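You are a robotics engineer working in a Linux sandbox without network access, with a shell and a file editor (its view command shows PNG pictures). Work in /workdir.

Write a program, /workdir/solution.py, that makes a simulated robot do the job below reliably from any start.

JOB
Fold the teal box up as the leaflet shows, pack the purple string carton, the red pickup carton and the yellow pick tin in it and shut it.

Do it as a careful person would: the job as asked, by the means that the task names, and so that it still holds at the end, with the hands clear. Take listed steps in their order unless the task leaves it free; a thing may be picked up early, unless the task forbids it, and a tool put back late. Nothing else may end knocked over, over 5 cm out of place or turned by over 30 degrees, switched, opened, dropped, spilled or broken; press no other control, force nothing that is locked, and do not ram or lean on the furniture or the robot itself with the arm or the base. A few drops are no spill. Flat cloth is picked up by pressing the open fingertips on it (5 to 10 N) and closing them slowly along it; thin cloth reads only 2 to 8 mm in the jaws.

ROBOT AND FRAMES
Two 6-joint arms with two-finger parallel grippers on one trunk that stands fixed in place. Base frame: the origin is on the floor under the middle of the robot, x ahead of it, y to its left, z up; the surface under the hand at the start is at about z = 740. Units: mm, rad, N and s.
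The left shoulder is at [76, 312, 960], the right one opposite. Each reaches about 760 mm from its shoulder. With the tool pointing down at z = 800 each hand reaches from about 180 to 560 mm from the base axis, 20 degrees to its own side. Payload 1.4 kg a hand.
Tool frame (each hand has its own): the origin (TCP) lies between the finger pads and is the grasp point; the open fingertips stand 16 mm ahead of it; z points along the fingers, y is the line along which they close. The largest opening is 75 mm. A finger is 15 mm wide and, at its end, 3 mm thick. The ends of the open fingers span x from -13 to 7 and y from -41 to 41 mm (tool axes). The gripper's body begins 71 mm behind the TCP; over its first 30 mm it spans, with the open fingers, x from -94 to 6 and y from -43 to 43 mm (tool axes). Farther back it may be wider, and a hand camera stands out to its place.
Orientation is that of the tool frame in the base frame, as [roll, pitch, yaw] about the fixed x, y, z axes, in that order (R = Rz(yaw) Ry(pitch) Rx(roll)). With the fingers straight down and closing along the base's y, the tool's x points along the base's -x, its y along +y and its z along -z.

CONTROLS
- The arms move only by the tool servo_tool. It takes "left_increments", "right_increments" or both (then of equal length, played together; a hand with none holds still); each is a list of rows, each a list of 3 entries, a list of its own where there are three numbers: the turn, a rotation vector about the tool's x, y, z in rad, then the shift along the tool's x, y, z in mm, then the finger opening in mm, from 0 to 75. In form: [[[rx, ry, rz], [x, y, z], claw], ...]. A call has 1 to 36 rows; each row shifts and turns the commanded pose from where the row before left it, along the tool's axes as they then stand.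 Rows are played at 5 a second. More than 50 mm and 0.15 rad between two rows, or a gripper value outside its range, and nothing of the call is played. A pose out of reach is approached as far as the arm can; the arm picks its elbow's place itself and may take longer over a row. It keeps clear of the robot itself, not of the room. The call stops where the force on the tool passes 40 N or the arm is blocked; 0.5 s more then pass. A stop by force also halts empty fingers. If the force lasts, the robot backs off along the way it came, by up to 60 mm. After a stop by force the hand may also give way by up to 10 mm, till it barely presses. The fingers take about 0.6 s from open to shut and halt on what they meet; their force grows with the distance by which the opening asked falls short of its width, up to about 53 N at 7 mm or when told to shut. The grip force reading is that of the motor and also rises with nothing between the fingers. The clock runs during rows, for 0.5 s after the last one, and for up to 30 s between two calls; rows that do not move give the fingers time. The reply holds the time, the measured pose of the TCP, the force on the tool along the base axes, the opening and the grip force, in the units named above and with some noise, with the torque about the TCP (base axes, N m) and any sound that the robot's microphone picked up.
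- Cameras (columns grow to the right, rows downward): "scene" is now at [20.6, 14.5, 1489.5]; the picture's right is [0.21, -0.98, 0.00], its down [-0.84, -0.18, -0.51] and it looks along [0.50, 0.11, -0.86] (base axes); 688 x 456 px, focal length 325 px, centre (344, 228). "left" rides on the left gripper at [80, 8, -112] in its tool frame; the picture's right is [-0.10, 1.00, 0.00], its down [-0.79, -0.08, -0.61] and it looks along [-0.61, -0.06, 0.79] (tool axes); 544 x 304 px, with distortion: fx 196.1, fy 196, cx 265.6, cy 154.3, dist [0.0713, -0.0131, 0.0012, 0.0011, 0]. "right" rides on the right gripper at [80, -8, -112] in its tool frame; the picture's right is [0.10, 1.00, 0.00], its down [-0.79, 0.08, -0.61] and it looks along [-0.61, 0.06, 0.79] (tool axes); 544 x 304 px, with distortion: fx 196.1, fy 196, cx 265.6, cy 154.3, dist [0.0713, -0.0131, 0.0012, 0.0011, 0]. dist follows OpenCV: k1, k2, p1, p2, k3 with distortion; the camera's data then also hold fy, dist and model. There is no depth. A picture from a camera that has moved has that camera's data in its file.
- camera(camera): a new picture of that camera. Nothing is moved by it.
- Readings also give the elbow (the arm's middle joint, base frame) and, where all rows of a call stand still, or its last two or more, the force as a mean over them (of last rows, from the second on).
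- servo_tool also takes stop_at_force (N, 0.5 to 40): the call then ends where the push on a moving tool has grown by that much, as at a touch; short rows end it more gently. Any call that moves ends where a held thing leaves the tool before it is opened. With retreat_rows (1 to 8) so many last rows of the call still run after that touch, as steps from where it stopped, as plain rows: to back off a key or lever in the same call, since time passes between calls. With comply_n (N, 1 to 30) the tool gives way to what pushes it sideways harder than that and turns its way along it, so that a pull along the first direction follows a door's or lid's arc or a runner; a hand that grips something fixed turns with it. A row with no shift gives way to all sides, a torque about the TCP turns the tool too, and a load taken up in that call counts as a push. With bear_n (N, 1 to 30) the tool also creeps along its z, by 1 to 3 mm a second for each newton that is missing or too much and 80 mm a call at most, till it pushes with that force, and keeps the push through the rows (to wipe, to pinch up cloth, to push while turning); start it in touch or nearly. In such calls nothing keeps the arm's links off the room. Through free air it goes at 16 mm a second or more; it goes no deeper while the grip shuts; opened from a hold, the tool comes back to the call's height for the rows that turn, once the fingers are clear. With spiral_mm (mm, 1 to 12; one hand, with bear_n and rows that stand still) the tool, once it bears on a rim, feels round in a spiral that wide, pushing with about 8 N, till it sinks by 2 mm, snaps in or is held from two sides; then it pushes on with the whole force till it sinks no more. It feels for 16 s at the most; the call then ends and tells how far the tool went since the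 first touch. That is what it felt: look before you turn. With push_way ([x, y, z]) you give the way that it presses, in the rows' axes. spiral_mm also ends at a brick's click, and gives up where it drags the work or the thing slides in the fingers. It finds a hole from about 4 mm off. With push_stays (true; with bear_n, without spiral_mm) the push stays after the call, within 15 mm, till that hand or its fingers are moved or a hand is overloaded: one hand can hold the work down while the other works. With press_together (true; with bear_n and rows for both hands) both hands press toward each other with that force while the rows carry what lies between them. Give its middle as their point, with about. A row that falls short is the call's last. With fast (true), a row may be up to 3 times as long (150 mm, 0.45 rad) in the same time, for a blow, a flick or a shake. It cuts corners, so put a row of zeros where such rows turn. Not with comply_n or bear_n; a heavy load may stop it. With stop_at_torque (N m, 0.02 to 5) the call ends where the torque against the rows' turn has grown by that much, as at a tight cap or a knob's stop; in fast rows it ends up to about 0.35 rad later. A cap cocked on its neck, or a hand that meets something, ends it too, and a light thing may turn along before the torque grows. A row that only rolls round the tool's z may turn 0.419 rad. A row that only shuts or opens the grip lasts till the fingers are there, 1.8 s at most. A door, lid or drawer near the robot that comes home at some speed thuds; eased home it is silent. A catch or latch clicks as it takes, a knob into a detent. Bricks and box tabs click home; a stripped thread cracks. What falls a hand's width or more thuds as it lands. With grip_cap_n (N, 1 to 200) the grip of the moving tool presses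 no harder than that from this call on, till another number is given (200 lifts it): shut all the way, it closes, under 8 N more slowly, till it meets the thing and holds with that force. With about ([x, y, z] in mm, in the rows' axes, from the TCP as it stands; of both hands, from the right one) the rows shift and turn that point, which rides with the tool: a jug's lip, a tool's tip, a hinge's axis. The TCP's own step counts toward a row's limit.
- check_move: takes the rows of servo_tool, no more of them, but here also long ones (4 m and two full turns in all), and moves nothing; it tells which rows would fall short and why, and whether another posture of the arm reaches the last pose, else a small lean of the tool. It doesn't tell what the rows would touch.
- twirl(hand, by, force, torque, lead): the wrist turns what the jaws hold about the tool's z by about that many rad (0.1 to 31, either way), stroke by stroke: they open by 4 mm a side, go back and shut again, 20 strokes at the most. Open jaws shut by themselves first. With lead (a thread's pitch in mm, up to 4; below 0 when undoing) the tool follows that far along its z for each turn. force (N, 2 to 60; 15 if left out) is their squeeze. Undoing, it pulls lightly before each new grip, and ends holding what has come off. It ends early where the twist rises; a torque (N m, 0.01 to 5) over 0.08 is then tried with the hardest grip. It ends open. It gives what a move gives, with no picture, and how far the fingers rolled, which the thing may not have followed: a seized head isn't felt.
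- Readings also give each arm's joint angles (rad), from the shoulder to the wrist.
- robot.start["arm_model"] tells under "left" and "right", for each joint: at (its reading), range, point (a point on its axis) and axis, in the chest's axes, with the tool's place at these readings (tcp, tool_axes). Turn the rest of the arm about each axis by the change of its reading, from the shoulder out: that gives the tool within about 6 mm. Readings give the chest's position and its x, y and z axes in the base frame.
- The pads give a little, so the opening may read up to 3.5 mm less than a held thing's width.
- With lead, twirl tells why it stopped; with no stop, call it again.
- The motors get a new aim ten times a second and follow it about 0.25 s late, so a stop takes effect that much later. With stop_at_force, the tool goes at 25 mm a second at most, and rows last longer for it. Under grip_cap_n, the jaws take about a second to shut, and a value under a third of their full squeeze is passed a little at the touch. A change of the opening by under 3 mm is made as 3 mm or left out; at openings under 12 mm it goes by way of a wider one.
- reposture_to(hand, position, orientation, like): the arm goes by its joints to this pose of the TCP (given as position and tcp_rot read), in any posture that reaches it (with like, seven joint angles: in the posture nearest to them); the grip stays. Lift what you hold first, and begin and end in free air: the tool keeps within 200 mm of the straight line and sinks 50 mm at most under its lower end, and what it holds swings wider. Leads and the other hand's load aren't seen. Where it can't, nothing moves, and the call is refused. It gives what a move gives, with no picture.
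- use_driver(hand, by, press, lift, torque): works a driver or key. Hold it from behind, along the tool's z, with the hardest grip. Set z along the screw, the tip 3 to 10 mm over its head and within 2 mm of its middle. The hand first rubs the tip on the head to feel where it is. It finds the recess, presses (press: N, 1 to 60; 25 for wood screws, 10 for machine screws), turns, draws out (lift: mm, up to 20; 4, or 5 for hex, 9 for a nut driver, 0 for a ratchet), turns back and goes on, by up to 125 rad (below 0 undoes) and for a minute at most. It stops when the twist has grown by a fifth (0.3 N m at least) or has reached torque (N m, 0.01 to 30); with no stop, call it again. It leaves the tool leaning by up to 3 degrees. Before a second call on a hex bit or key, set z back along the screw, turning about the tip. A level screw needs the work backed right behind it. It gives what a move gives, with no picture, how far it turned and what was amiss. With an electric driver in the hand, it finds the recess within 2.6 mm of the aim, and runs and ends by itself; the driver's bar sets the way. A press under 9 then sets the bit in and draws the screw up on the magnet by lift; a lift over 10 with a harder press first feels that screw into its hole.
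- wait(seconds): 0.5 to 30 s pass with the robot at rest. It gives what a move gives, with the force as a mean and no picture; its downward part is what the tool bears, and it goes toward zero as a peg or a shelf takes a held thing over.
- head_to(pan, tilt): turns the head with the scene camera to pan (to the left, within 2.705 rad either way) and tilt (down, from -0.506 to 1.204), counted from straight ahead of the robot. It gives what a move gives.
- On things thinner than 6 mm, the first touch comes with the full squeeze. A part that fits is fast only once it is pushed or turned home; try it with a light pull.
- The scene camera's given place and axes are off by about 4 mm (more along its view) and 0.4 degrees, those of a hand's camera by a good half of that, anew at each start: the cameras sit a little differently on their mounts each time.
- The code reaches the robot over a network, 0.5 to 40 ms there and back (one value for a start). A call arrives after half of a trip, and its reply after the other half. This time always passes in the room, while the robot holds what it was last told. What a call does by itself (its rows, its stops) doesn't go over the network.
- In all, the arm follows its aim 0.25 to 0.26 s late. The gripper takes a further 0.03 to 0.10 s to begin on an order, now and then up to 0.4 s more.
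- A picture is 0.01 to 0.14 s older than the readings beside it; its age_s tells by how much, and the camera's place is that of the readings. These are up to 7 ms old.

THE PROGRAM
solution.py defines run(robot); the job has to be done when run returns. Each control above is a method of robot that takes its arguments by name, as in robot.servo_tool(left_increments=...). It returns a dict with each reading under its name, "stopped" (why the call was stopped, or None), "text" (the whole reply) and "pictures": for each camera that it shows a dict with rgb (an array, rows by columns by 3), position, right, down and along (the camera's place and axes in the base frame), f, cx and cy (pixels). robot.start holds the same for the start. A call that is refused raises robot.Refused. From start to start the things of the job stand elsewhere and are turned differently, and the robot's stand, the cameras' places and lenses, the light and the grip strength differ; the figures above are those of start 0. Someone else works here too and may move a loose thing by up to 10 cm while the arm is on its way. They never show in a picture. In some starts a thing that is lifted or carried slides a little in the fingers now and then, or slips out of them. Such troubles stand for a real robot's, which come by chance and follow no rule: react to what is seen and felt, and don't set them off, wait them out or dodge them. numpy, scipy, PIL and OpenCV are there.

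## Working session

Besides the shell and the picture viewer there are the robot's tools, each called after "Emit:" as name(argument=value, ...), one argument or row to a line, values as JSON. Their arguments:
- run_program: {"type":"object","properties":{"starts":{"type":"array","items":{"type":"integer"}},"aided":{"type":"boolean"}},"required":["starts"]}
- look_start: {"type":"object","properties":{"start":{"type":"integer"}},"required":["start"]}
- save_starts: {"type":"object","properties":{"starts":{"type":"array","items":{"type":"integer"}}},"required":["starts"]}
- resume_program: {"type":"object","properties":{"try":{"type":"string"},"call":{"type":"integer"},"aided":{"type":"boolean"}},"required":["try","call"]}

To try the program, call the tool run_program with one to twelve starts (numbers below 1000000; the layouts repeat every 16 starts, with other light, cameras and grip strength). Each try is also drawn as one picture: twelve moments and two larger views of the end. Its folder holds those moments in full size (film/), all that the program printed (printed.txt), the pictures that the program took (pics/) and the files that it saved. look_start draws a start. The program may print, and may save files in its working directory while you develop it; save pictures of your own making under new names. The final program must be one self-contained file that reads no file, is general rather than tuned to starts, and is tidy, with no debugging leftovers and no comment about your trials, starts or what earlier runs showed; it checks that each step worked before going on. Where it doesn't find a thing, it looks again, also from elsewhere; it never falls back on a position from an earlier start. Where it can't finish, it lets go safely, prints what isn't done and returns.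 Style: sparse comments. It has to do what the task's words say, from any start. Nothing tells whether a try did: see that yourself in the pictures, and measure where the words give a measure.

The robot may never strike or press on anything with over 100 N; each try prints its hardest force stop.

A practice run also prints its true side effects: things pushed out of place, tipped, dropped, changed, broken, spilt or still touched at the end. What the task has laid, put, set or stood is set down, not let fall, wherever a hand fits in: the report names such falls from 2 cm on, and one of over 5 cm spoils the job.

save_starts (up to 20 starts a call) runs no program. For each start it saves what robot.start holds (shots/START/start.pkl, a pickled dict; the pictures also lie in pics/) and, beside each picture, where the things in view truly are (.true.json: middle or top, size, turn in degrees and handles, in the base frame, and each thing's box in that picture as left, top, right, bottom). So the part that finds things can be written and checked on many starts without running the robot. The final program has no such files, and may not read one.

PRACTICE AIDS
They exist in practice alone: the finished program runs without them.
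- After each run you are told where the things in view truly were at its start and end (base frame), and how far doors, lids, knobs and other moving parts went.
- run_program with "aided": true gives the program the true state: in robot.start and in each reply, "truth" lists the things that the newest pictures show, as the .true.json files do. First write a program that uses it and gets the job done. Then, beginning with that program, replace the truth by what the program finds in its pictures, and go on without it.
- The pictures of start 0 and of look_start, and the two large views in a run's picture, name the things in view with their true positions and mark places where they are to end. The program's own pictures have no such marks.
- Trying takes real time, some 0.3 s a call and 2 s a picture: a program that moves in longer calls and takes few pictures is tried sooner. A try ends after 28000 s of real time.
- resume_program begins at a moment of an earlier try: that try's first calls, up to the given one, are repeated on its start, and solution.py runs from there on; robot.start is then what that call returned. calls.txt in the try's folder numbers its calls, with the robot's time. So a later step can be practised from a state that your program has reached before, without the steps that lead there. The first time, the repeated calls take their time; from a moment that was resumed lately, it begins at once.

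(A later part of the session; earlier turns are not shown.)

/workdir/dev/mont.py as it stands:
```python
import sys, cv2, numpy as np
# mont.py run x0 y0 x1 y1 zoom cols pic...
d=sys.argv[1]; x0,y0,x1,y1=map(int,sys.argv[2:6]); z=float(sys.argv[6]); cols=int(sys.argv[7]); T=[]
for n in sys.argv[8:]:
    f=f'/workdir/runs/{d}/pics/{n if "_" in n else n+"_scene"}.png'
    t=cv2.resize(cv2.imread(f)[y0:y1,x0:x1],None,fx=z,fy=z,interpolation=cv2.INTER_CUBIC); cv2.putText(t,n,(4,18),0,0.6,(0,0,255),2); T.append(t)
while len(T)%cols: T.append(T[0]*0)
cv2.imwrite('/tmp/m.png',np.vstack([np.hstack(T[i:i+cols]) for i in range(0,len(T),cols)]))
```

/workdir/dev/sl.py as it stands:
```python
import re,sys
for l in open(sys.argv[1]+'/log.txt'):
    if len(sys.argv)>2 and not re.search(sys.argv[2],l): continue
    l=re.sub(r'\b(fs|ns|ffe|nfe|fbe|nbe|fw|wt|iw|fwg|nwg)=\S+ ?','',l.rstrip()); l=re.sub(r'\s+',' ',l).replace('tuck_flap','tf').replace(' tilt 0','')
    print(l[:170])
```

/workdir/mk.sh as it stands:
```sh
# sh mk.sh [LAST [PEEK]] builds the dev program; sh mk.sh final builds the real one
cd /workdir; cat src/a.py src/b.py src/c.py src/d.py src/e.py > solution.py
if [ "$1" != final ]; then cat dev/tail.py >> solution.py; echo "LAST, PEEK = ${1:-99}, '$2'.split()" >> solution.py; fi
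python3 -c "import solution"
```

```bash
cd /workdir && cat src/d.py && cat dev/tail.py
```

```text
# ---------------------------------------------------------------- moving
# A move is {arm: poses}, played together; a plan is a list of moves; an option is (cost, plan).

ROOMY = 0.2
# Card that gives way in the jaws stops a call, and so may a fingertip that slides down onto the base. Both arms then lose their aims.
GIVING, JOLT = 'left the tool', 'force on the tool'


class Rig:
    """The two arms, the cameras and what is known of the table."""

    def __init__(self, robot):
        self.robot = robot
        self.arms = self.left, self.right = Arm('left', robot.start), Arm('right', robot.start)
        self.box, self.doubts = None, {}
        self.items, self.packed = {}, {}
        self.near, self.end, self.leaflet = 0, -1000, V(1000, 0)
        self.scene_error = np.zeros(3), np.eye(3)
        self.clicks = 0

    def take(self, reply):
        for arm in self.arms:
            arm.update(reply)
        self.clicks += sum(line.count('click') for line in reply['text'].split('\n') if line.startswith('heard'))
        return reply

    def wait(self, seconds):
        self.take(self.robot.wait(seconds=seconds))

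    def go(self, move, rest=1, step=30, despite=(GIVING,), **options):
        """Play a move, given in true poses; after the kinds of stop in despite it goes on."""
        rows, last = {arm: [] for arm in move}, {arm: arm.goal for arm in move}
        for station in self.stations([move]):
            n = max(row_count(last[arm], station[arm], step, 0.13) for arm in move)
            for arm in move:
                for p, R, opening in (blend(last[arm], station[arm], t) for t in shares(n)):
                    rows[arm].append((*arm.read_of(p, R), opening))
                    if arm.joints(*rows[arm][-1][:2])[1] < -0.02:
                        raise Setback(f'a pose is out of reach of the {arm.name} arm')
            last = station
        rows = {arm: path + path[-1:] * rest for arm, path in rows.items()}
        for _ in range(20):
            rows = self.play(rows, despite, options)
            if not any(rows.values()):
                return
        raise Setback('the hands keep stopping')

    def bear(self, move, **options):
        """Play a move that presses on the card."""
        self.go(move, despite=(GIVING, JOLT), **options)

    def play(self, rows, despite, options):
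        """Send as many rows as one call takes, and return those that are left."""
        before = {arm: (*arm.aim, arm.grip) for arm in self.arms}
        reply = self.take(self.robot.servo_tool(**{f'{arm.name}_increments': increments(before[arm], path[:36]) for arm, path in rows.items()}, **options))
        for arm, path in rows.items():
            *arm.aim, arm.grip = path[:36][-1]
        stopped = reply['stopped'] or ''
        if not stopped:
            short = [arm for arm in rows if f'{arm.name} hand out of reach' in reply['text']]
            for arm in short:
                arm.astray = True
            for arm in short:
                if row_count(arm.aim, arm.read, 14, 0.1) > 1:
                    arm.barred.append(arm.goal)
                    raise Setback('a pose was out of reach')
            return {arm: path[36:] for arm, path in rows.items()}
        for arm in self.arms:
            arm.aim, arm.astray = arm.read, False
        if not any(kind in stopped for kind in despite):
            raise Setback(stopped)
        k, n = int(re.search(r'row (\d+)', reply['text']).group(1)), max(map(len, rows.values()))
        rows = {arm: rows.get(arm, [before[arm]] * n)[min(k, n) - 1:] for arm in self.arms}
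        starts = {arm: (*arm.read, path[0][2]) for arm, path in rows.items()}
        n = max(row_count(starts[arm], path[0], 45, 0.14) for arm, path in rows.items())
        return {arm: [blend(starts[arm], path[0], t) for t in shares(n)] + path[1:] for arm, path in rows.items()}

    @staticmethod
    def stations(plan, held=()):
        now = dict(held)
        for move in plan:
            for k in range(max(map(len, move.values()))):
                now = {**now, **{arm: path[min(k, len(path) - 1)] for arm, path in move.items()}}
                yield now

    def item_gap(self, balls):
        return min((gap_to(name, lying(name, place), balls) for name, place in self.items.items()), default=1000)

    def leaflet_gap(self, balls):
        x, y, z, radius = balls.T
        return (distance(np.c_[self.leaflet[0] + 0.15 * (z - TABLE) - x, y - self.leaflet[1]]) - radius).min()

    def room(self, plan, held=(), floor=-9.0):
        """How much leeway a plan leaves at its tightest, in rad or 100 mm; the count ends once it is below floor."""
        stations, bodies, room = list(self.stations(plan, held)), {}, ROOMY
        for k in np.random.default_rng(0).permutation(len(stations)):
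            for arm, pose in stations[k].items():
                if id(pose) not in bodies:
                    q, margin = arm.joints(*arm.read_of(*pose[:2], rounds=1))
                    balls, trunk = arm.body(q, pose[2])
                    bodies[id(pose)] = balls
                    borne = V(0, 0, 0.6 * max(0, TABLE - tip_of(pose)[2]), 0)
                    if any(row_count(pose, barred, 25, 0.15) == 1 for barred in arm.barred):
                        margin = -0.2
                    room = min(room, margin, trunk / 100, self.leaflet_gap(balls) / 100, self.item_gap(balls + borne) / 100)
            if len(stations[k]) == 2:
                a, b = (bodies[id(pose)] for pose in stations[k].values())
                room = min(room, (np.linalg.norm(a[-1] - b[-1]) - 185) / 100, (gap(a, b) - 15) / 100)
            if room <= floor:
                break
        return room

    def choose(self, options, held=(), floor=-9.0):
        """The plan with the most room for its cost, and what it is worth."""
        best = None
        for cost, plan in options:
            if ROOMY - cost > floor:
                worth = self.room(plan, held, floor + cost) - cost
                if worth > floor:
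                    floor, best = worth, plan
        return floor, best

    def route(self, arm, pose, room):
        """A way through free air, by the joints, with at most one bend."""
        other = self.arms[arm is self.left]
        opening = max(arm.grip, pose[2])
        things = other.swept([altered(other.pose, opening=other.grip)]) + V(0, 0, 0, 30)
        if self.box:
            things = np.vstack([things, self.box.cloud()])

        def clearance(q):
            balls, trunk = arm.body(q, opening)
            return min(gap(balls, things), self.item_gap(balls), self.leaflet_gap(balls), (balls[:, 2] - balls[:, 3]).min() - TABLE - 20, trunk + 8)
        q0, q1 = (arm.joints(*end[:2])[0] for end in (arm.goal, pose))
        c0, c1, rng = clearance(q0), clearance(q1), np.random.default_rng(0)
        vias = (q0 + q1) / 2 + rng.normal(size=(600, 6)) * rng.uniform(0.1, 0.8, (600, 1))
        vias = np.clip(vias, arm.LIMITS[:, 0] + 0.2, arm.LIMITS[:, 1] - 0.2)
        for via in [(q0 + q1) / 2, *vias[(np.linalg.norm(vias - q0, axis=1) + np.linalg.norm(vias - q1, axis=1)).argsort()]]:
            path = np.vstack([np.linspace(a, b, int(abs(b - a).max() / 0.08) + 2)[1:] for a, b in ((q0, via), (via, q1))])
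            if all(clearance(q) > min(room, c0 + 40 * abs(q - q0).max() - 3, c1 + 40 * abs(q - q1).max() - 3) for q in rng.permutation(path)):
                return [(*arm.forward(q)[:2], pose[2] if t > 0.5 else opening) for q, t in zip(path, shares(len(path)))]

    def travel(self, arm, pose, rest=0):
        path = self.route(arm, pose, 25) or self.route(arm, pose, 8)
        if not path:
            raise Setback(f'the {arm.name} arm has no free way')
        self.go({arm: path}, rest, step=45)

    def park(self, arm):
        if not arm.parked:
            self.travel(arm, arm.rest)
        if arm.astray:
            # A row that fell short has left the aim unknown; this move sets it anew.
            p, R = arm.read
            self.take(self.robot.reposture_to(hand=arm.name, position=p.tolist(), like=list(arm.angles),
                                              orientation=Rotation.from_matrix(R).as_euler('xyz').tolist()))
            arm.aim, arm.astray = (p, R), False

    def begin(self, move, rest=1, **options):
        """Travel to where a move starts, and play it."""
        for arm, path in move.items():
            self.travel(arm, path[0])
        self.go(move, rest, **options)

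    def view(self, camera):
        picture = self.robot.camera(camera=camera)['pictures'][camera]
        if camera == 'scene':
            c, C = camera_pose(picture)
            pose = c + C @ self.scene_error[0], C @ self.scene_error[1]
        else:
            arm = self.arms[camera == 'right']
            pose = arm.eye(arm.posture_of(picture), arm.par)
        return View(picture, pose, np.vstack([arm.shadow() for arm in self.arms]))

    def expect(self, angles):
        """angles: for each crease that has been worked, its least, likeliest and greatest angle."""
        self.box = self.box.but({crease: angle for crease, (_, angle, _) in angles.items()})
        self.doubts.update({crease: (low, high) for crease, (low, _, high) in angles.items()})

    def look(self, *cameras, lifted=False, faith=0):
        """Measure where the box is, and the creases in doubt."""
        views = [self.view(camera) for camera in ('scene', *cameras)]
        spread = spread_of(10, 10, 5, 4, 2.5) if lifted else spread_of(8, 0.7, 0.4, 3, 2.5)
        guesses = [(self.box.but(SPRUNG), self.doubts), (self.box.but(ROLLED), {})] if 'front wall' in self.doubts else [(self.box, self.doubts)]
        fits = [(locate(views, guess, spread, doubts, faith), guess, doubts) for guess, doubts in guesses]
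        box, guess, doubts = max(fits, key=lambda f: merit(views, f[0]))
        shapes = [guess] + [guess.but({k: low + t * (high - low) for k, (low, high) in doubts.items()}) for t in (0.5, 0.1) if doubts]
        for shape, enough in zip(shapes, (0.55, 0.42, 0.42)):
            if trust(views, box) < enough and not lifted:
                found = find_box(views[0], shape, guess.place[2] + np.arange(-60, 61, 4))
                box = max(box, locate(views, found.level(), spread, doubts), key=lambda b: merit(views, b))
        if trust(views, box) < 0.42:
            raise Setback('the box cannot be made out')
        box = guess.but({crease: box.angles[crease] for crease in doubts}, box.o, box.B)
        self.box = box if lifted else box.level()
        self.doubts = {}
        self.find_items(views[0])
        return views

    @property
    def table(self):
        return self.near - 30, self.near + 560, -450, 550

    def find_items(self, view):
        places = {name: find_item(view, name, self.table) for name in ITEMS if name not in self.packed}
        self.items.update({name: place for name, place in places.items() if place is not None})


def row_count(a, b, step, turn):
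    return int(max(1, np.ceil(max(np.linalg.norm(b[0] - a[0]) / step, np.linalg.norm(unrot(a[1].T @ b[1])) / turn) - 0.01)))


def increments(start, path):
    return [[unrot(Q.T @ R).tolist(), (Q.T @ (p - q)).tolist(), float(np.clip(opening, 0, OPEN))]
            for (q, Q, _), (p, R, opening) in zip([start] + path, path)]


# ======== development harness
import pickle, time, traceback
np.set_printoptions(suppress=True, precision=1, linewidth=250)
LOG = None
def log(*a):
    print(*a, file=LOG); LOG.flush()
NAMES = {'far side': 'left side', 'near side': 'right side', 'far front ear': 'left front ear', 'near front ear': 'right front ear', 'far back ear': 'left back ear', 'near back ear': 'right back ear', 'flap': 'lid flap', 'far wing': 'left lid wing', 'near wing': 'right lid wing'}
SHORT = dict(zip(CREASES, 'fs ns ffe nfe fbe nbe fw wt iw bw lid flap fwg nwg'.split()))
def brief(angles): return ' '.join('%s=%.0f' % (SHORT[k], a) for k, a in angles.items() if abs(a) > 1.5)
class Dev(Job):
    def __init__(self, robot):
        super().__init__(robot); self.truth = {}; self.shots = []; self.states = {}; self.clock = robot.start['clock']; self.calls = 0; self.see(robot.start)
    @property
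    def lot(self): return int(abs(self.robot.start['left_position'][0] * 1370 + self.robot.start['right_position'][1] * 110)) % 36
    def see(self, r):
        for t in r.get('truth') or []: self.truth[t['name']] = t
    def true_state(self):
        t = self.truth.get('teal box')
        return 'T[%s %.0f tilt %s] ' % (V(*t['centre']), t['yaw'] % 360 - 180, t['tilt']) + brief({k: self.truth.get('teal box ' + NAMES.get(k, k), {}).get('now', 0) for k in CREASES}) if t else ''
    def take(self, r):
        self.clock = r['clock']; self.see(r); self.calls += 1
        extra = [l for l in r['text'].split('\n') if l and not l.startswith(('left_', 'right_', 'chest', 'head', 'clock', 'left joints', 'right joints', 'stops so far'))]
        if extra: log('      !', [e[:60] if 'left the tool' in e else e[:220] for e in extra])
        self.forces = {a.name: V(*r[a.name + '_contact_force']) for a in self.arms}
        return super().take(r)
    def go(self, move, *a, **k):
        try: super().go(move, *a, **k)
        finally:
            who = [f.name for f in traceback.extract_stack() if f.name != 'bear'][-2]
            if self.box and who != 'travel' and hasattr(self, 'forces'):
                for arm in move: log('    %.0f %s %s' % (self.clock, who, arm.name[0]), (tip_of(arm.pose) - self.box.o) @ self.box.B, 'err', (arm.read[0] - arm.aim[0]) @ self.box.B, 'F', self.forces[arm.name] @ self.box.B, 'w', arm.width)
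        if PEEK and who in PEEK: self.view('scene'); log('        ', self.true_state())
    def view(self, camera):
        robot = self.robot; outer = self
        class Spy:
            def camera(self, camera):
                r = robot.camera(camera=camera); outer.see(r); outer.last_truth = r.get('truth'); outer.calls += 1; return r
        self.robot = Spy()
        try: v = super().view(camera)
        finally: self.robot = robot
        self.shots.append(dict(cam=camera, pic={**v.picture, 'rgb': cv2.imencode('.png', v.picture['rgb'])[1]}, pose=v.pose, balls=v.balls, truth=dict(self.truth), fresh=[t['name'] for t in self.last_truth or []], box=self.box and (self.box.o, self.box.B, self.box.angles), doubts=dict(self.doubts), clock=self.clock))
        return v
    def look(self, *a, **k):
        d = list(self.doubts)
        try: views = super().look(*a, **k)
        except Setback: log('  look FAILED #%d' % (len(self.shots) - 1), self.true_state()); raise
        log('  look #%d %.0fs trust %.2f' % (len(self.shots) - len(views), self.clock, trust(views, self.box)), self.box.place, 'roll %.0f' % roll_of(self.box), brief({k: self.box.angles[k] for k in d}), '|', self.true_state())
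        return views
    def spot(self, home, options, arm, carry):
        t = time.process_time(); p = super().spot(home, options, arm, carry); log('  spot', home, '->', p, '%.1fs' % (time.process_time() - t)); return p
    def choose(self, options, held=(), floor=-9.):
        w, p = super().choose(options, held, floor)
        who = [f.name for f in traceback.extract_stack()][-2]
        if who not in ('spot', 'worth', 'let_go', 'hold_room') and p: log('  choose', who, 'worth %.2f room %.2f' % (w, self.room(p, held)))
        return w, p
    def plan_nudge(self, goal):
        way, p = super().plan_nudge(goal); log('  nudge', self.box.place, '->', way[-1].place, 'goal', goal.place); return way, p
    def told(self, name):
        t = self.truth.get(name)
        return t and ('T', (V(*t['centre']) - self.box.o) @ self.box.B, 'yaw %.0f tilt %.0f' % (t['yaw'] - self.box.place[2], t['tilt']))
    def examine(self, name):
        c, R = s = super().examine(name); M = self.box.B.T @ R
        log('  EXAMINE #%d' % (len(self.shots) - 1), name[:3], (c - self.box.o) @ self.box.B, 'yaw %.0f tilt %.0f pitch %.0f' % (np.degrees(np.arctan2(M[1, 0], M[0, 0])), np.degrees(np.arccos(abs(M[2, 2]))), np.degrees(np.arcsin(M[2, 0]))), *(self.told(name) or ())); return s
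    def check_in(self, name):
        ok = super().check_in(name); log('  CHECK', name[:3], ok, self.packed.get(name), *(self.told(name) or ())); return ok
    def bear(self, move, **k):
        super().bear(move, **k)
        self.bears = getattr(self, 'bears', 0) + 1
        k = self.lot
        if 'fail' in PEEK and self.bears == k + 3 and k < 18: raise Setback('injected at %d' % k)
    def drop(self, name, rng):
        left, box = self.left, self.box
        place = self.lay_ready(name); self.items.pop(name, None)
        self.travel(left, self.choose(self.pack_options(name, place))[1][0][left][0], rest=3)
        seen = find_item(self.view('left'), name, around(place, 90), box=self.box)
        reach, carry, lower, leave = self.choose(self.pack_options(name, place if seen is None else seen))[1]
        while True:
            x, y = [(rng.uniform(-70, 70), rng.uniform(55, 95)), (rng.uniform(-75, -50), rng.uniform(-50, 60)), (rng.uniform(-70, 70), rng.uniform(-40, 50))][rng.choice(3, p=(.5, .25, .25))]
            roll = rng.uniform(-50, 50)
            end = tip(box.point(x, y, 76 + .35 * abs(roll)), box.B @ Rz(rng.uniform(-70, 20)) @ Rx(roll) @ Ry(-rng.uniform(15, 45)) @ DOWN)
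            if self.room([{left: [end]}]) > .1: break
        log('  DROP', name[:3], V(x, y, roll))
        self.begin(reach, rest=2); self.go({left: [altered(left.goal, opening=0)]}, rest=4, grip_cap_n=20)
        self.go({left: carry[left][:2] + [altered(carry[left][1], up=20), end]}, rest=2, despite=()); self.go({left: [altered(end, opening=75)]}, rest=3, grip_cap_n=200)
        self.recover()
    def pack(self, name):
        n = sum(int(w[4:]) for w in PEEK if w.startswith('drop')) * (self.lot >= 18); self.dropped = getattr(self, 'dropped', {})
        while self.dropped.get(name, 0) < n:
            self.dropped[name] = self.dropped.get(name, 0) + 1
            self.drop(name, np.random.default_rng(int(self.clock * 10))); self.setbacks_here = max(1, self.setbacks_here)
        super().pack(name)
    def tucking(self, box, extra):
        m = super().tucking(box, extra)
        if 'flat%d' % self.setbacks_here in PEEK and traceback.extract_stack()[-2].name == 'tuck_flap':
            m[self.left] = [cradle(box, 62, 40, slack=8)] + [self.left.pushing(on_lid(box, u, 30, outer=65), V(0, 0, -f)) for u, f in ((55, 2), (30, 5), (20, 9), (10, 12))]
            self.bear(m, rest=10, step=8); self.go({self.left: [altered(self.left.pose, up=70)]}); raise Setback('flattened on purpose')
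        return m
    def press_lid(self):
        if 'spring%d' % self.setbacks_here in PEEK: self.go({self.left: [altered(self.left.pose, up=60)]}); return True
        return super().press_lid()
    def recover(self):
        log('  RECOVER'); super().recover()
    KEEP = 'skew box doubts items packed near end leaflet scene_error clicks holding setbacks truth calls'.split()
    def state(self): return pickle.dumps(({k: getattr(self, k) if k != 'box' else self.box and (self.box.o, self.box.B, self.box.angles) for k in self.KEEP}, [a.__dict__ for a in self.arms]))
    def restore(self, s):
        d, arms = pickle.loads(s); self.__dict__.update(d); self.box = self.box and Box(*self.box)
        if 'far' in d: self.leaflet = V(d['far'], 150); self.end = -480
        for a, e in zip(self.arms, arms): a.__dict__.update(e)
    def attempt(self, what, step):
        def logged():
            try: return step()
            except Exception as e:
                log('  SETBACK', repr(e), [f.name for f in traceback.extract_tb(e.__traceback__)][1:], self.true_state()); raise
        return super().attempt(what, logged)

def run(robot):
    global LOG
    LOG = open('log.txt', 'w')
    if robot.start['clock'] > 0: robot.start['pictures'] = {**pickle.load(open('/workdir/shots/0/start.pkl', 'rb'))['pictures'], **robot.start['pictures']}
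    job = Dev(robot); steps = list(job.steps()); first = 0
    if robot.start['clock'] > 0:
        import glob
        key = np.r_[robot.start['left_position'], robot.start['right_position'], robot.start['clock']]
        S = [e for f in sorted(glob.glob('/workdir/runs/*/steps.pkl')) for e in pickle.load(open(f, 'rb')).values()]
        e = min(S[::-1], key=lambda e: np.linalg.norm(e[0] - key)); log('resume', np.linalg.norm(e[0] - key))
        e = next((pickle.load(open('/tmp/state_%s.pkl' % w[6:], 'rb')) for w in PEEK if w.startswith('state=')), e); first = e[1]; job.restore(e[2])
    if 'nod' in PEEK and robot.start['clock'] > 0:
        log('before', job.left.width); job.confirm_hold(job.box); log('after', job.left.width)
    t0 = time.time()
    try:
        for k, (what, step) in list(enumerate(steps))[first:LAST]:
            job.states[k] = (np.r_[job.left.read[0], job.right.read[0], job.clock], k, job.state()); pickle.dump(job.states, open('steps.pkl', 'wb'))
            log('STEP %d %s | call %d clock %.1f real %.0f' % (k, what, job.calls, job.clock, time.time() - t0))
            trouble = job.attempt(what, step)
            if k == 0: log('  table %.0f' % job.near, job.leaflet, job.box and job.box.place, {n[:3]: p for n, p in job.items.items()}, job.true_state())
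            if trouble: log('GAVE UP', trouble); print('gave up at', what, trouble); break
        else:
            k += 1; job.states[k] = (np.r_[job.left.read[0], job.right.read[0], job.clock], k, job.state()); pickle.dump(job.states, open('steps.pkl', 'wb'))
            log('END %d | call %d clock %.1f' % (k, job.calls, job.clock), job.true_state())
    except Exception: log(traceback.format_exc()); print('crash')
    finally: pickle.dump(job.shots, open('shots.pkl', 'wb'))
```

```bash
cd /workdir && sh mk.sh 26 "state=96 spring0 flat1" && python3 dev/mont.py 089_start101 0 0 688 456 1 3 $(ls runs/089_start101/pics | grep scene.png | head -24 | tail -20 | cut -c1-3 | head -0) 2>/dev/null; ls runs/089_start101/pics | grep -v json | head -50; sed -n 1,70p runs/089_start101/calls.txt | cut -c1-110
```

```text
000_left.png
000_right.png
000_scene.png
005_scene.png
008_right.png
010_right.png
013_right.png
015_right.png
018_right.png
020_right.png
023_scene.png
035_scene.png
047_scene.png
059_scene.png
071_scene.png
082_scene.png
093_scene.png
095_right.png
098_right.png
100_right.png
102_scene.png
104_left.png
107_left.png
109_left.png
112_left.png
114_left.png
117_left.png
119_left.png
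121_left.png
124_scene.png
130_scene.png
140_scene.png
150_scene.png
160_scene.png
170_scene.png
179_scene.png
189_scene.png
194_scene.png
204_scene.png
213_scene.png
222_scene.png
231_scene.png
240_scene.png
249_scene.png
258_scene.png
267_scene.png
272_scene.png
281_scene.png
290_scene.png
299_scene.png
1 3.0 s servo_tool
2 7.1 s servo_tool
3 8.1 s head_to
4 8.1 s camera
5 13.2 s servo_tool
6 13.2 s camera
7 16.6 s servo_tool
8 16.6 s camera
9 20.9 s servo_tool
10 20.9 s camera
11 25.3 s servo_tool
12 25.3 s camera
13 29.1 s servo_tool
14 29.1 s camera
15 32.3 s servo_tool
16 32.3 s camera
17 36.0 s servo_tool
18 36.0 s camera
19 42.1 s servo_tool
20 43.4 s servo_tool
21 45.0 s servo_tool
22 46.9 s servo_tool
23 47.8 s servo_tool
24 48.7 s servo_tool
25 50.1 s servo_tool
26 53.9 s servo_tool
27 53.9 s camera
28 60.3 s servo_tool
29 61.6 s servo_tool
30 63.1 s servo_tool
31 65.1 s servo_tool
32 66.0 s servo_tool
33 66.9 s servo_tool
34 68.1 s servo_tool
35 72.3 s servo_tool
36 72.3 s camera
37 78.7 s servo_tool
38 80.0 s servo_tool
39 81.5 s servo_tool
40 83.5 s servo_tool
41 84.4 s servo_tool
42 85.3 s servo_tool
43 86.6 s servo_tool
44 90.8 s servo_tool
45 90.8 s camera
46 96.4 s servo_tool
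47 97.7 s servo_tool
48 99.2 s servo_tool
49 102.2 s servo_tool
50 103.1 s servo_tool
51 104.0 s servo_tool
52 105.1 s servo_tool
53 108.2 s servo_tool
54 108.3 s camera
55 112.5 s servo_tool
56 113.8 s servo_tool
57 115.2 s servo_tool
58 117.1 s servo_tool
59 118.0 s servo_tool
60 118.9 s servo_tool
61 120.1 s servo_tool
62 123.1 s servo_tool
63 123.1 s camera
64 131.8 s servo_tool
65 133.1 s servo_tool
66 134.8 s servo_tool
67 136.7 s servo_tool
68 137.6 s servo_tool
69 138.6 s servo_tool
70 139.7 s servo_tool
```

Emit:
resume_program(
  try="089_start96",
  call=333,
  aided=true,
)

```text
start 96: the program ran to its end; ended at 1046 s after 77 calls; force stops 0; side effects: order box front is still touched; order box inner is still touched; picture: runs/093_start96/film.png
truly, at the start (base frame, mm): teal box middle [500.0, -110.0, 741.0], turned 166.0 degrees; purple string carton middle [521.0, 194.0, 750.0], turned 102.0 degrees; teal box inside top [500.0, -112.0, 743.0], turned 166.0 degrees; red pickup carton middle [395.0, 247.0, 753.0], turned 86.0 degrees; yellow pick tin middle [615.0, 166.0, 749.0], turned 29.0 degrees; teal box right front ear middle [405.0, 35.0, 741.0], turned to -0.0 degrees (shut 90.0, open 0.0); teal box right side middle [376.0, -79.0, 741.0], turned to 0.0 degrees (shut 90.0, open 0.0); teal box right back ear middle [348.0, -193.0, 741.0], turned to 0.0 degrees (shut 90.0, open 0.0); teal box inner wall middle [543.0, 62.0, 741.0], turned to -0.0 degrees (shut 90.0, open 0.0); teal box right lid wing middle [329.0, -310.0, 741.0], turned to 0.0 degrees (shut 90.0, open 0.0); teal box wall top middle [536.0, 33.0, 741.0], turned to -0.0 degrees (shut 90.0, open 0.0); teal box front wall middle [529.0, 4.0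, 741.0], turned to -0.0 degrees (shut 90.0, open 0.0); teal box back wall middle [472.0, -225.0, 741.0], turned to -0.0 degrees (shut 90.0, open 0.0); teal box lid middle [444.0, -335.0, 741.0], turned to 0.0 degrees (shut 90.0, open 0.0); caddy middle [500.0, 440.0, 756.0], turned -90.0 degrees
truly, at the end (base frame, mm): teal box middle [431.0, -114.0, 741.0], turned 176.0 degrees; purple string carton middle [419.0, -168.0, 753.0], turned 177.0 degrees; teal box inside top [431.0, -115.0, 743.0], turned 176.0 degrees; red pickup carton middle [477.0, -91.0, 756.0], turned -4.0 degrees; yellow pick tin middle [388.0, -89.0, 752.0], turned -3.0 degrees; teal box right side middle [330.0, -107.0, 768.0], turned to 89.8 degrees (shut 90.0, open 0.0); teal box left side middle [532.0, -120.0, 768.0], turned to 90.0 degrees (shut 90.0, open 0.0); teal box back wall middle [424.0, -223.0, 762.0], turned to 48.7 degrees (shut 90.0, open 0.0); teal box left back ear middle [497.0, -208.0, 768.0], turned to 87.2 degrees (shut 90.0, open 0.0); teal box right lid wing middle [328.0, -197.0, 866.0], turned to 89.8 degrees (shut 90.0, open 0.0); teal box lid middle [424.0, -224.0, 867.0], turned to 51.9 degrees (shut 90.0, open 0.0); teal box left lid wing middle [522.0, -209.0, 866.0], turned to 90.3 degrees (shut 90.0, open 0.0); teal box lid flap middle [426.0, -194.0, 968.0], turned to 29.6 degrees (shut 90.0, open 0.0); box leaflet middle [782.0, -86.0, 873.0], turned -85.0 degrees
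truly, parts that move: teal box right front ear turns from 90 (shut) to 0 (open) degrees: -0 at the start, -0 to -0 on the way, -0 at the end; teal box right side turns from 90 (shut) to 0 (open) degrees: 0 at the start, 0 to 89.9 on the way, 89.8 at the end; teal box right back ear turns from 90 (shut) to 0 (open) degrees: 0 at the start, 0 to 90 on the way, 89.8 at the end; teal box inner wall turns from 90 (shut) to 0 (open) degrees: -0 at the start, -0 to 94.8 on the way, 94.8 at the end; teal box right lid wing turns from 90 (shut) to 0 (open) degrees: 0 at the start, 0 to 90.3 on the way, 89.8 at the end; teal box wall top turns from 90 (shut) to 0 (open) degrees: -0 at the start, -0 to 88.8 on the way, 85.8 at the end; teal box front wall turns from 90 (shut) to 0 (open) degrees: -0 at the start, -0 to -0 on the way, -0 at the end; teal box back wall turns from 90 (shut) to 0 (open) degrees: -0 at the start, -0 to 90.5 on the way, 48.7 at the end
Setback while trying to shut the lid: the lid stands ajar.
Setback while trying to shut the lid: flattened on purpose.
Setback while trying to shut the lid: the lid stands ajar.
Setback while trying to shut the lid: a pose is out of reach of the left arm.
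Setback while trying to shut the lid: a pose is out of reach of the left arm.
gave up at shut the lid a pose is out of reach of the left arm
```

```bash
cd /workdir && python3 dev/sl.py runs/093_start96 | cut -c1-170 | tail -90
```

```text
resume 5.014977567247972
STEP 25 shut the lid | call 32 clock 853.6 real 0
 860 begin l [-24.1 82.7 29.9] err [ 0.9 -5.6 -0.1] F [-0.9 -0.2 -0.1] w 34.0
 862 hold_wall l [-24.2 83.2 29.3] err [ 0.7 -5. -0.7] F [ 0.2 -0.2 0.8] w 8.8
 spot [ 425. -130. -3.] -> [ 425. -115. -3.] 0.3s
 864 arrange l [-29.8 79.5 29.2] err [ 2.7 -6.5 5.4] F [-2.2 2.2 3.4] w 8.8
 look #0 864s trust 0.81 [ 422.3 -124.4 -4.2] roll -0 | T[[ 427. -119. 741.] -4] bw=13 lid=11 flap=68 
 867 arrange l [-25.1 94. 29.2] err [ -0.6 -12.2 5.3] F [-1.7 -1.9 3.8] w 8.8
 look #1 867s trust 0.81 [ 422.8 -120.7 -3.4] roll -0 | T[[ 428. -116. 741.] -3] bw=13 lid=11 flap=68 
 choose arrange worth 0.20 room 0.20
 872 begin r [ -17.3 -275.6 47.6] err [ 2.5 -1.5 -5.6] F [ 0.5 -1.3 -1.1] w 0.0
 876 tf r [-17.7 -79.8 188. ] err [ 2. 1.1 -4.9] F [-2.6 -1.9 0.6] w 0.0
 877 tf l [-25.9 85.1 25.1] err [-0.8 -3.2 -4.9] F [ 0.6 0.9 -0.6] w 29.9
 881 tf l [-26. 91.3 26. ] err [-0.9 -2.2 -0.2] F [-2. 2. 2.6] w 0.0
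 883 tf r [-13. -2. 109.3] err [6.5 4.2 4.7] F [-1.4 0. 0.8] w 0.0
 885 tf l [-26.6 133.2 88.8] err [-1.6 -5. -7.5] F [ 0.9 -1.3 -0.9] w 0.0
 look #2 885s trust 0.85 [ 423.1 -122.3 -3.4] roll -0 bw=90 lid=61 flap=66 | T[[ 428. -118. 741.] -3] bw=90 lid=60 flap=68 
 890 begin l [ 6.3 59.2 107. ] err [-3.6 -2.6 -5.9] F [ 1.8 -2.9 1.3] w 40.5
 893 tf r [ 15.5 -94. 38.7] err [5. 0.1 0.5] F [-0.6 -0.8 1.1] w 0.0
 898 tf l [ 5.7 38. 81.5] err [ 2.7 -24.7 28.5] F [-2.5 4.1 6. ] w 62.9
 898 tf r [ 15.5 -94.9 38. ] err [ 5.8 -2.6 -1. ] F [-1. -1.9 1.8] w 0.0
 900 press_lid l [ 6.3 37.5 137.3] err [ 0.6 -0.6 -4.3] F [-1.9 2.8 -1.8] w 64.6
 901 tf r [ -1.9 -136.7 69. ] err [-0.1 1.8 -7.7] F [ 3. -0.1 -1.1] w 0.0
 look #3 909s trust 0.76 [ 423.7 -119.4 -3. ] roll -0 bw=36 lid=46 | T[[ 428. -117. 741.] -3] bw=43 lid=39 flap=73 
 SETBACK Setback('the lid stands ajar') ['shut', 'require'] T[[ 428. -117. 741.] -3] bw=43 lid=39 flap=73 
 RECOVER
 look #4 909s trust 0.76 [ 423.3 -119.7 -3.1] roll -0 flap=68 | T[[ 428. -117. 741.] -3] bw=43 lid=39 flap=73 
 918 begin l [-27.5 81.9 28.5] err [-2.5 -6.3 -1.5] F [ 2.5 -2.1 -0.3] w 34.0
 919 hold_wall l [-27.8 82.9 28.2] err [-2.9 -5.4 -1.8] F [0.3 0.4 0.5] w 8.8
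 spot [ 425. -130. -3.] -> None 0.1s
 920 arrange l [-27.6 83.2 27.7] err [-2.7 -5.1 3.8] F [-1.5 0.8 4.4] w 8.8
 choose arrange worth 0.20 room 0.20
 925 begin r [ -19.3 -153.6 49.3] err [ 0.5 1.3 -1.5] F [-0.6 -0.5 2.6] w 0.0
 928 tf r [ -15.8 -117.4 65.7] err [ 4. -0.9 -5.3] F [ 1. -1.3 -2.3] w 0.0
 929 tf l [-26.4 82.4 28.3] err [-1.6 -5.8 -1.7] F [-0.5 0.7 0.8] w 29.9
 932 tf l [-28.4 85.6 30.9] err [-1.5 -1. 0. ] F [-3.4 3.9 2.6] w 0.0
 934 tf r [-17.5 -6.9 99.4] err [ 2.3 -0.1 -4.9] F [-0.3 -0.4 -1.5] w 0.0
 936 tf l [-27.6 127.7 92.9] err [-1.2 -4.4 -7.1] F [ 0.9 -0.6 -2.2] w 0.0
 look #5 936s trust 0.84 [ 424.2 -125.5 -2.9] roll -0 bw=90 lid=67 flap=72 | T[[ 429. -122. 741.] -3] bw=90 lid=66 flap=72 
 942 begin l [ 8.7 58.9 105.9] err [-1.3 -2.7 -6.8] F [ 2.9 -3.5 0.5] w 41.1
 945 tf r [ 14.4 -95.2 39.2] err [ 4.1 -1.1 1. ] F [ 0.1 -1.4 1.6] w 0.0
 952 tucking l [ 4.6 63. 58.2] err [19.5 -8. 42.6] F [-1.5 2.4 12.4] w 29.9
 952 tucking r [ 14. -94. 37.4] err [ 4.4 -1.8 -1.6] F [-2.7 0.6 0.9] w 0.0
 954 tucking l [ 6.3 60.1 123.1] err [ 1.6 -2.9 -5. ] F [ 12.2 -13.3 1.3] w 30.3
 SETBACK Setback('flattened on purpose') ['shut', 'tf', 'tucking'] T[[ 429. -121. 741.] -3] bw=90 lid=70 flap=29 
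 RECOVER
 955 let_go r [ 16.2 -94.4 37. ] err [ 2. -0.3 -1.3] F [-0.6 -1.5 0.3] w 0.0
 956 let_go r [ -3.7 -155.5 111.2] err [ 0.1 1.3 -6.6] F [-1. 0.6 -1.2] w 0.0
 960 let_go l [ 5.7 56.3 123.4] err [ 0.6 -2.9 0. ] F [-3.5 3.6 -1.1] w 52.4
 962 let_go l [-14.7 53.3 196.6] err [ 0.4 -4.2 1.8] F [-2.4 3.2 -2.3] w 52.4
 look #6 966s trust 0.81 [ 424.4 -121.9 -2.7] roll -0 bw=43 lid=59 | T[[ 429. -120. 741.] -2] bw=50 lid=52 flap=42 
 974 begin l [-23.9 82.7 29. ] err [ 1.1 -5.4 -1. ] F [-2.4 3.8 1.7] w 34.0
 976 hold_wall l [-24.3 83.4 28.4] err [ 0.6 -4.8 -1.6] F [-0.9 1.5 0.9] w 8.8
 spot [ 425. -130. -3.] -> None 0.1s
 977 arrange l [-24.1 83.8 28.1] err [ 1. -4.4 4.2] F [-1.2 0.1 3.2] w 8.8
 choose arrange worth 0.19 room 0.19
 983 begin r [ -17.3 -141.3 57.8] err [ 2.5 2.5 -3.7] F [0.1 0.3 1.3] w 0.0
 985 tf r [ -16.7 -125.7 59.6] err [ 3. 0.4 -4. ] F [-0.2 -0. -0.6] w 0.0
 987 tf l [-24.1 83.3 28. ] err [ 0.8 -4.8 -2. ] F [0.1 0.3 0.8] w 29.9
 990 tf l [-25.9 85.1 32.7] err [ 0.9 -1.5 1.7] F [-1.5 3. 3.1] w 0.0
 992 tf r [-18. -6.5 96.8] err [ 1.8 0.3 -7.6] F [-0.6 -1.8 -1.8] w 0.0
 994 tf l [-27.7 125.1 92.1] err [-1.4 -7.1 -7.9] F [ 0.5 -0.3 -0.9] w 0.0
 look #7 994s trust 0.79 [ 424.9 -128.6 -2.6] roll -0 bw=93 lid=65 flap=56 | T[[ 430. -125. 741.] -2] bw=87 lid=71 flap=42 
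 1000 begin l [ 10.6 56.9 105. ] err [ 0.6 -4.7 -7.7] F [ 0.1 -0.5 -0.1] w 40.5
 1003 tf r [ 15.3 -94.9 38.6] err [ 4.9 -0.7 0.5] F [-0. -1.7 1.1] w 0.0
 1009 tf l [ 7.1 40.9 66.3] err [ 3.6 -22.5 13.5] F [-1.2 0.6 3.4] w 64.6
 1009 tf r [ 11.2 -90.3 36.8] err [ 1.8 1.8 -2.2] F [-0.9 1. -0.7] w 0.0
 1010 press_lid l [ 8.1 40.5 65.1] err [ 3.9 -20.1 15.2] F [-3.2 2.6 3.5] w 74.5
 1014 press_lid l [ 6.2 39.2 56.8] err [ 23.8 -32.9 55.7] F [-0. -1.9 14. ] w 74.5
 1017 press_lid l [ 8.5 45.1 95.8] err [-1.6 -7.4 -9.3] F [-3. 3. -2.] w 74.5
 1018 tf r [ -2. -136.6 70.7] err [-0.2 1.9 -6. ] F [ 1.7 -0.4 -3.1] w 0.0
 look #8 1026s trust 0.83 [ 426.7 -111.4 -4.1] roll -0 bw=42 lid=59 | T[[ 431. -110. 741.] -4] bw=49 lid=52 flap=30 
 SETBACK Setback('the lid stands ajar') ['shut', 'require'] T[[ 431. -110. 741.] -4] bw=49 lid=52 flap=30 
 RECOVER
 look #9 1026s trust 0.79 [ 426.5 -112.6 -4.2] roll -0 flap=28 | T[[ 431. -110. 741.] -4] bw=49 lid=52 flap=30 
 1034 begin l [-23.8 81.5 14.7] err [ 1.2 -6.7 -2.3] F [ 0. -0.5 1. ] w 34.0
 1036 hold_wall l [-24.6 83.2 13. ] err [ 0.3 -5. -4. ] F [ 1.4 -0.7 0.5] w 8.5
 spot [ 420. -140. -10.] -> [ 450. -290. -10.] 10.3s
 1036 arrange l [-24.6 83.2 13. ] err [ 0.3 -5. -4. ] F [ 1.4 -0.7 0.5] w 8.5
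 SETBACK Setback('a pose is out of reach of the left arm') ['shut', 'tf', 'fold_flap', 'arrange', 'go', 'go'] T[[ 431. -114. 741.] -4] bw=49 lid=52 flap=30 
 RECOVER
 look #10 1036s trust 0.76 [ 426.6 -116.8 -3.9] roll -0 | T[[ 431. -114. 741.] -4] bw=49 lid=52 flap=30 
 spot [ 420. -140. -10.] -> [ 450. -290. -10.] 10.1s
 1036 arrange l [-24.6 87.4 13. ] err [ 0.3 -5. -4. ] F [ 1.4 -0.7 0.5] w 8.5
 SETBACK Setback('a pose is out of reach of the left arm') ['shut', 'tf', 'fold_flap', 'arrange', 'go', 'go'] T[[ 431. -114. 741.] -4] bw=49 lid=52 flap=30 
GAVE UP a pose is out of reach of the left arm
```

```bash
cd /workdir && cat dev/mont.py | head -30; python3 dev/mont.py 089_start101 130 60 688 456 1 3 023 035 047 059 093 130 ; cat dev/rebuild.py; cat runs/089_start101/printed.txt
```

```text
import sys, cv2, numpy as np
# mont.py run x0 y0 x1 y1 zoom cols pic...
d=sys.argv[1]; x0,y0,x1,y1=map(int,sys.argv[2:6]); z=float(sys.argv[6]); cols=int(sys.argv[7]); T=[]
for n in sys.argv[8:]:
    f=f'/workdir/runs/{d}/pics/{n if "_" in n else n+"_scene"}.png'
    t=cv2.resize(cv2.imread(f)[y0:y1,x0:x1],None,fx=z,fy=z,interpolation=cv2.INTER_CUBIC); cv2.putText(t,n,(4,18),0,0.6,(0,0,255),2); T.append(t)
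while len(T)%cols: T.append(T[0]*0)
cv2.imwrite('/tmp/m.png',np.vstack([np.hstack(T[i:i+cols]) for i in range(0,len(T),cols)]))
# rebuild.py RUN START STEP LASTPIC 'angles dict' -> /tmp/state.pkl : the Job's state of a final-build try, from its pictures (arms parked)
import sys, glob, json, pickle, cv2, numpy as np
sys.path.insert(0,'/workdir'); import solution as S; from solution import *
d='/workdir/runs/'+sys.argv[1]; start=pickle.load(open('/workdir/shots/%s/start.pkl'%sys.argv[2],'rb')); S.LOG=sys.stdout; S.PEEK=[]
def pic(f):
    p=json.load(open(f[:-3]+'json')); p['rgb']=cv2.imread(f)[...,::-1].copy(); return p
files=[f for f in sorted(glob.glob(d+'/pics/*.png')) if '000_' not in f]
class Fake:
    def camera(self,camera): return dict(pictures={camera:pic(self.f)})
    def head_to(self,**k): return None
R=Fake(); R.start=start; job=Dev(R); job.take=lambda r:r; job.park=lambda a:None
def parked():
    for a in job.arms: a.aim=a.read=a.read_of(*a.rest[:2]); a.grip=a.width=0
parked(); R.f=files[0]; job.survey(); lefts=0
for f in files[1:]:
    R.f=f; cam=f.split('_')[-1][:-4]; parked()
    if cam=='scene':
        if lefts or int(f.split('/')[-1][:3])>int(sys.argv[4]): break
        job.box=find_box(job.view('scene'),job.box,job.box.place[2]+np.arange(-20,21,4)).level(); job.look()
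    else:
        a=job.arms[cam=='right']; lefts+=cam=='left'; c,C=camera_pose(pic(f)); Q=C@a.mount[1].T; a.read=c-Q@a.mount[0],Q
        v=job.view(cam); s=sight(v,job.box)
        if s: a.learn(a.sights+[(a.posture_of(v.picture),*s)])
parked(); R.f=d+'/pics/%s_scene.png'%sys.argv[4]; ang=eval(sys.argv[5])
if ang:
    job.box=job.box.but({**{k:89 for k in CREASES},**ROLLED,**ang}); job.box=find_box(job.view('scene'),job.box,np.arange(-40,21,4)).level()
    job.expect({k:(v-15,v,v+15) for k,v in ang.items()}); job.clicks=2
if int(sys.argv[3])==25: job.items={}; job.packed={k:V(*s,0) for k,(_,s) in ITEMS.items()}
job.look(); print([len(a.sights) for a in job.arms],[a.par for a in job.arms],job.items)
pickle.dump((None,int(sys.argv[3]),job.state()),open('/tmp/state_%s.pkl'%sys.argv[2],'wb'))
Setback while trying to take hold of the blank: the left hand has missed the card.
Setback while trying to take hold of the blank: the left hand has missed the card.
Setback while trying to take hold of the blank: the left hand has missed the card.
Setback while trying to take hold of the blank: the left hand has missed the card.
Setback while trying to take hold of the blank: the left hand has missed the card.
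Not done: take hold of the blank; raise the near side; set the near side upright; raise the far side; set the far side upright; fold the near front ear in; fold the far front ear in; fold the far back ear in; fold the near back ear in; fold the front wall; lock the front wall; bend the back wall; raise the back wall; fold the far wing in; fold the near wing in; fold the flap in; set the box ready; pack the purple string carton; pack the red pickup carton; pack the yellow pick tin; shut the lid
```

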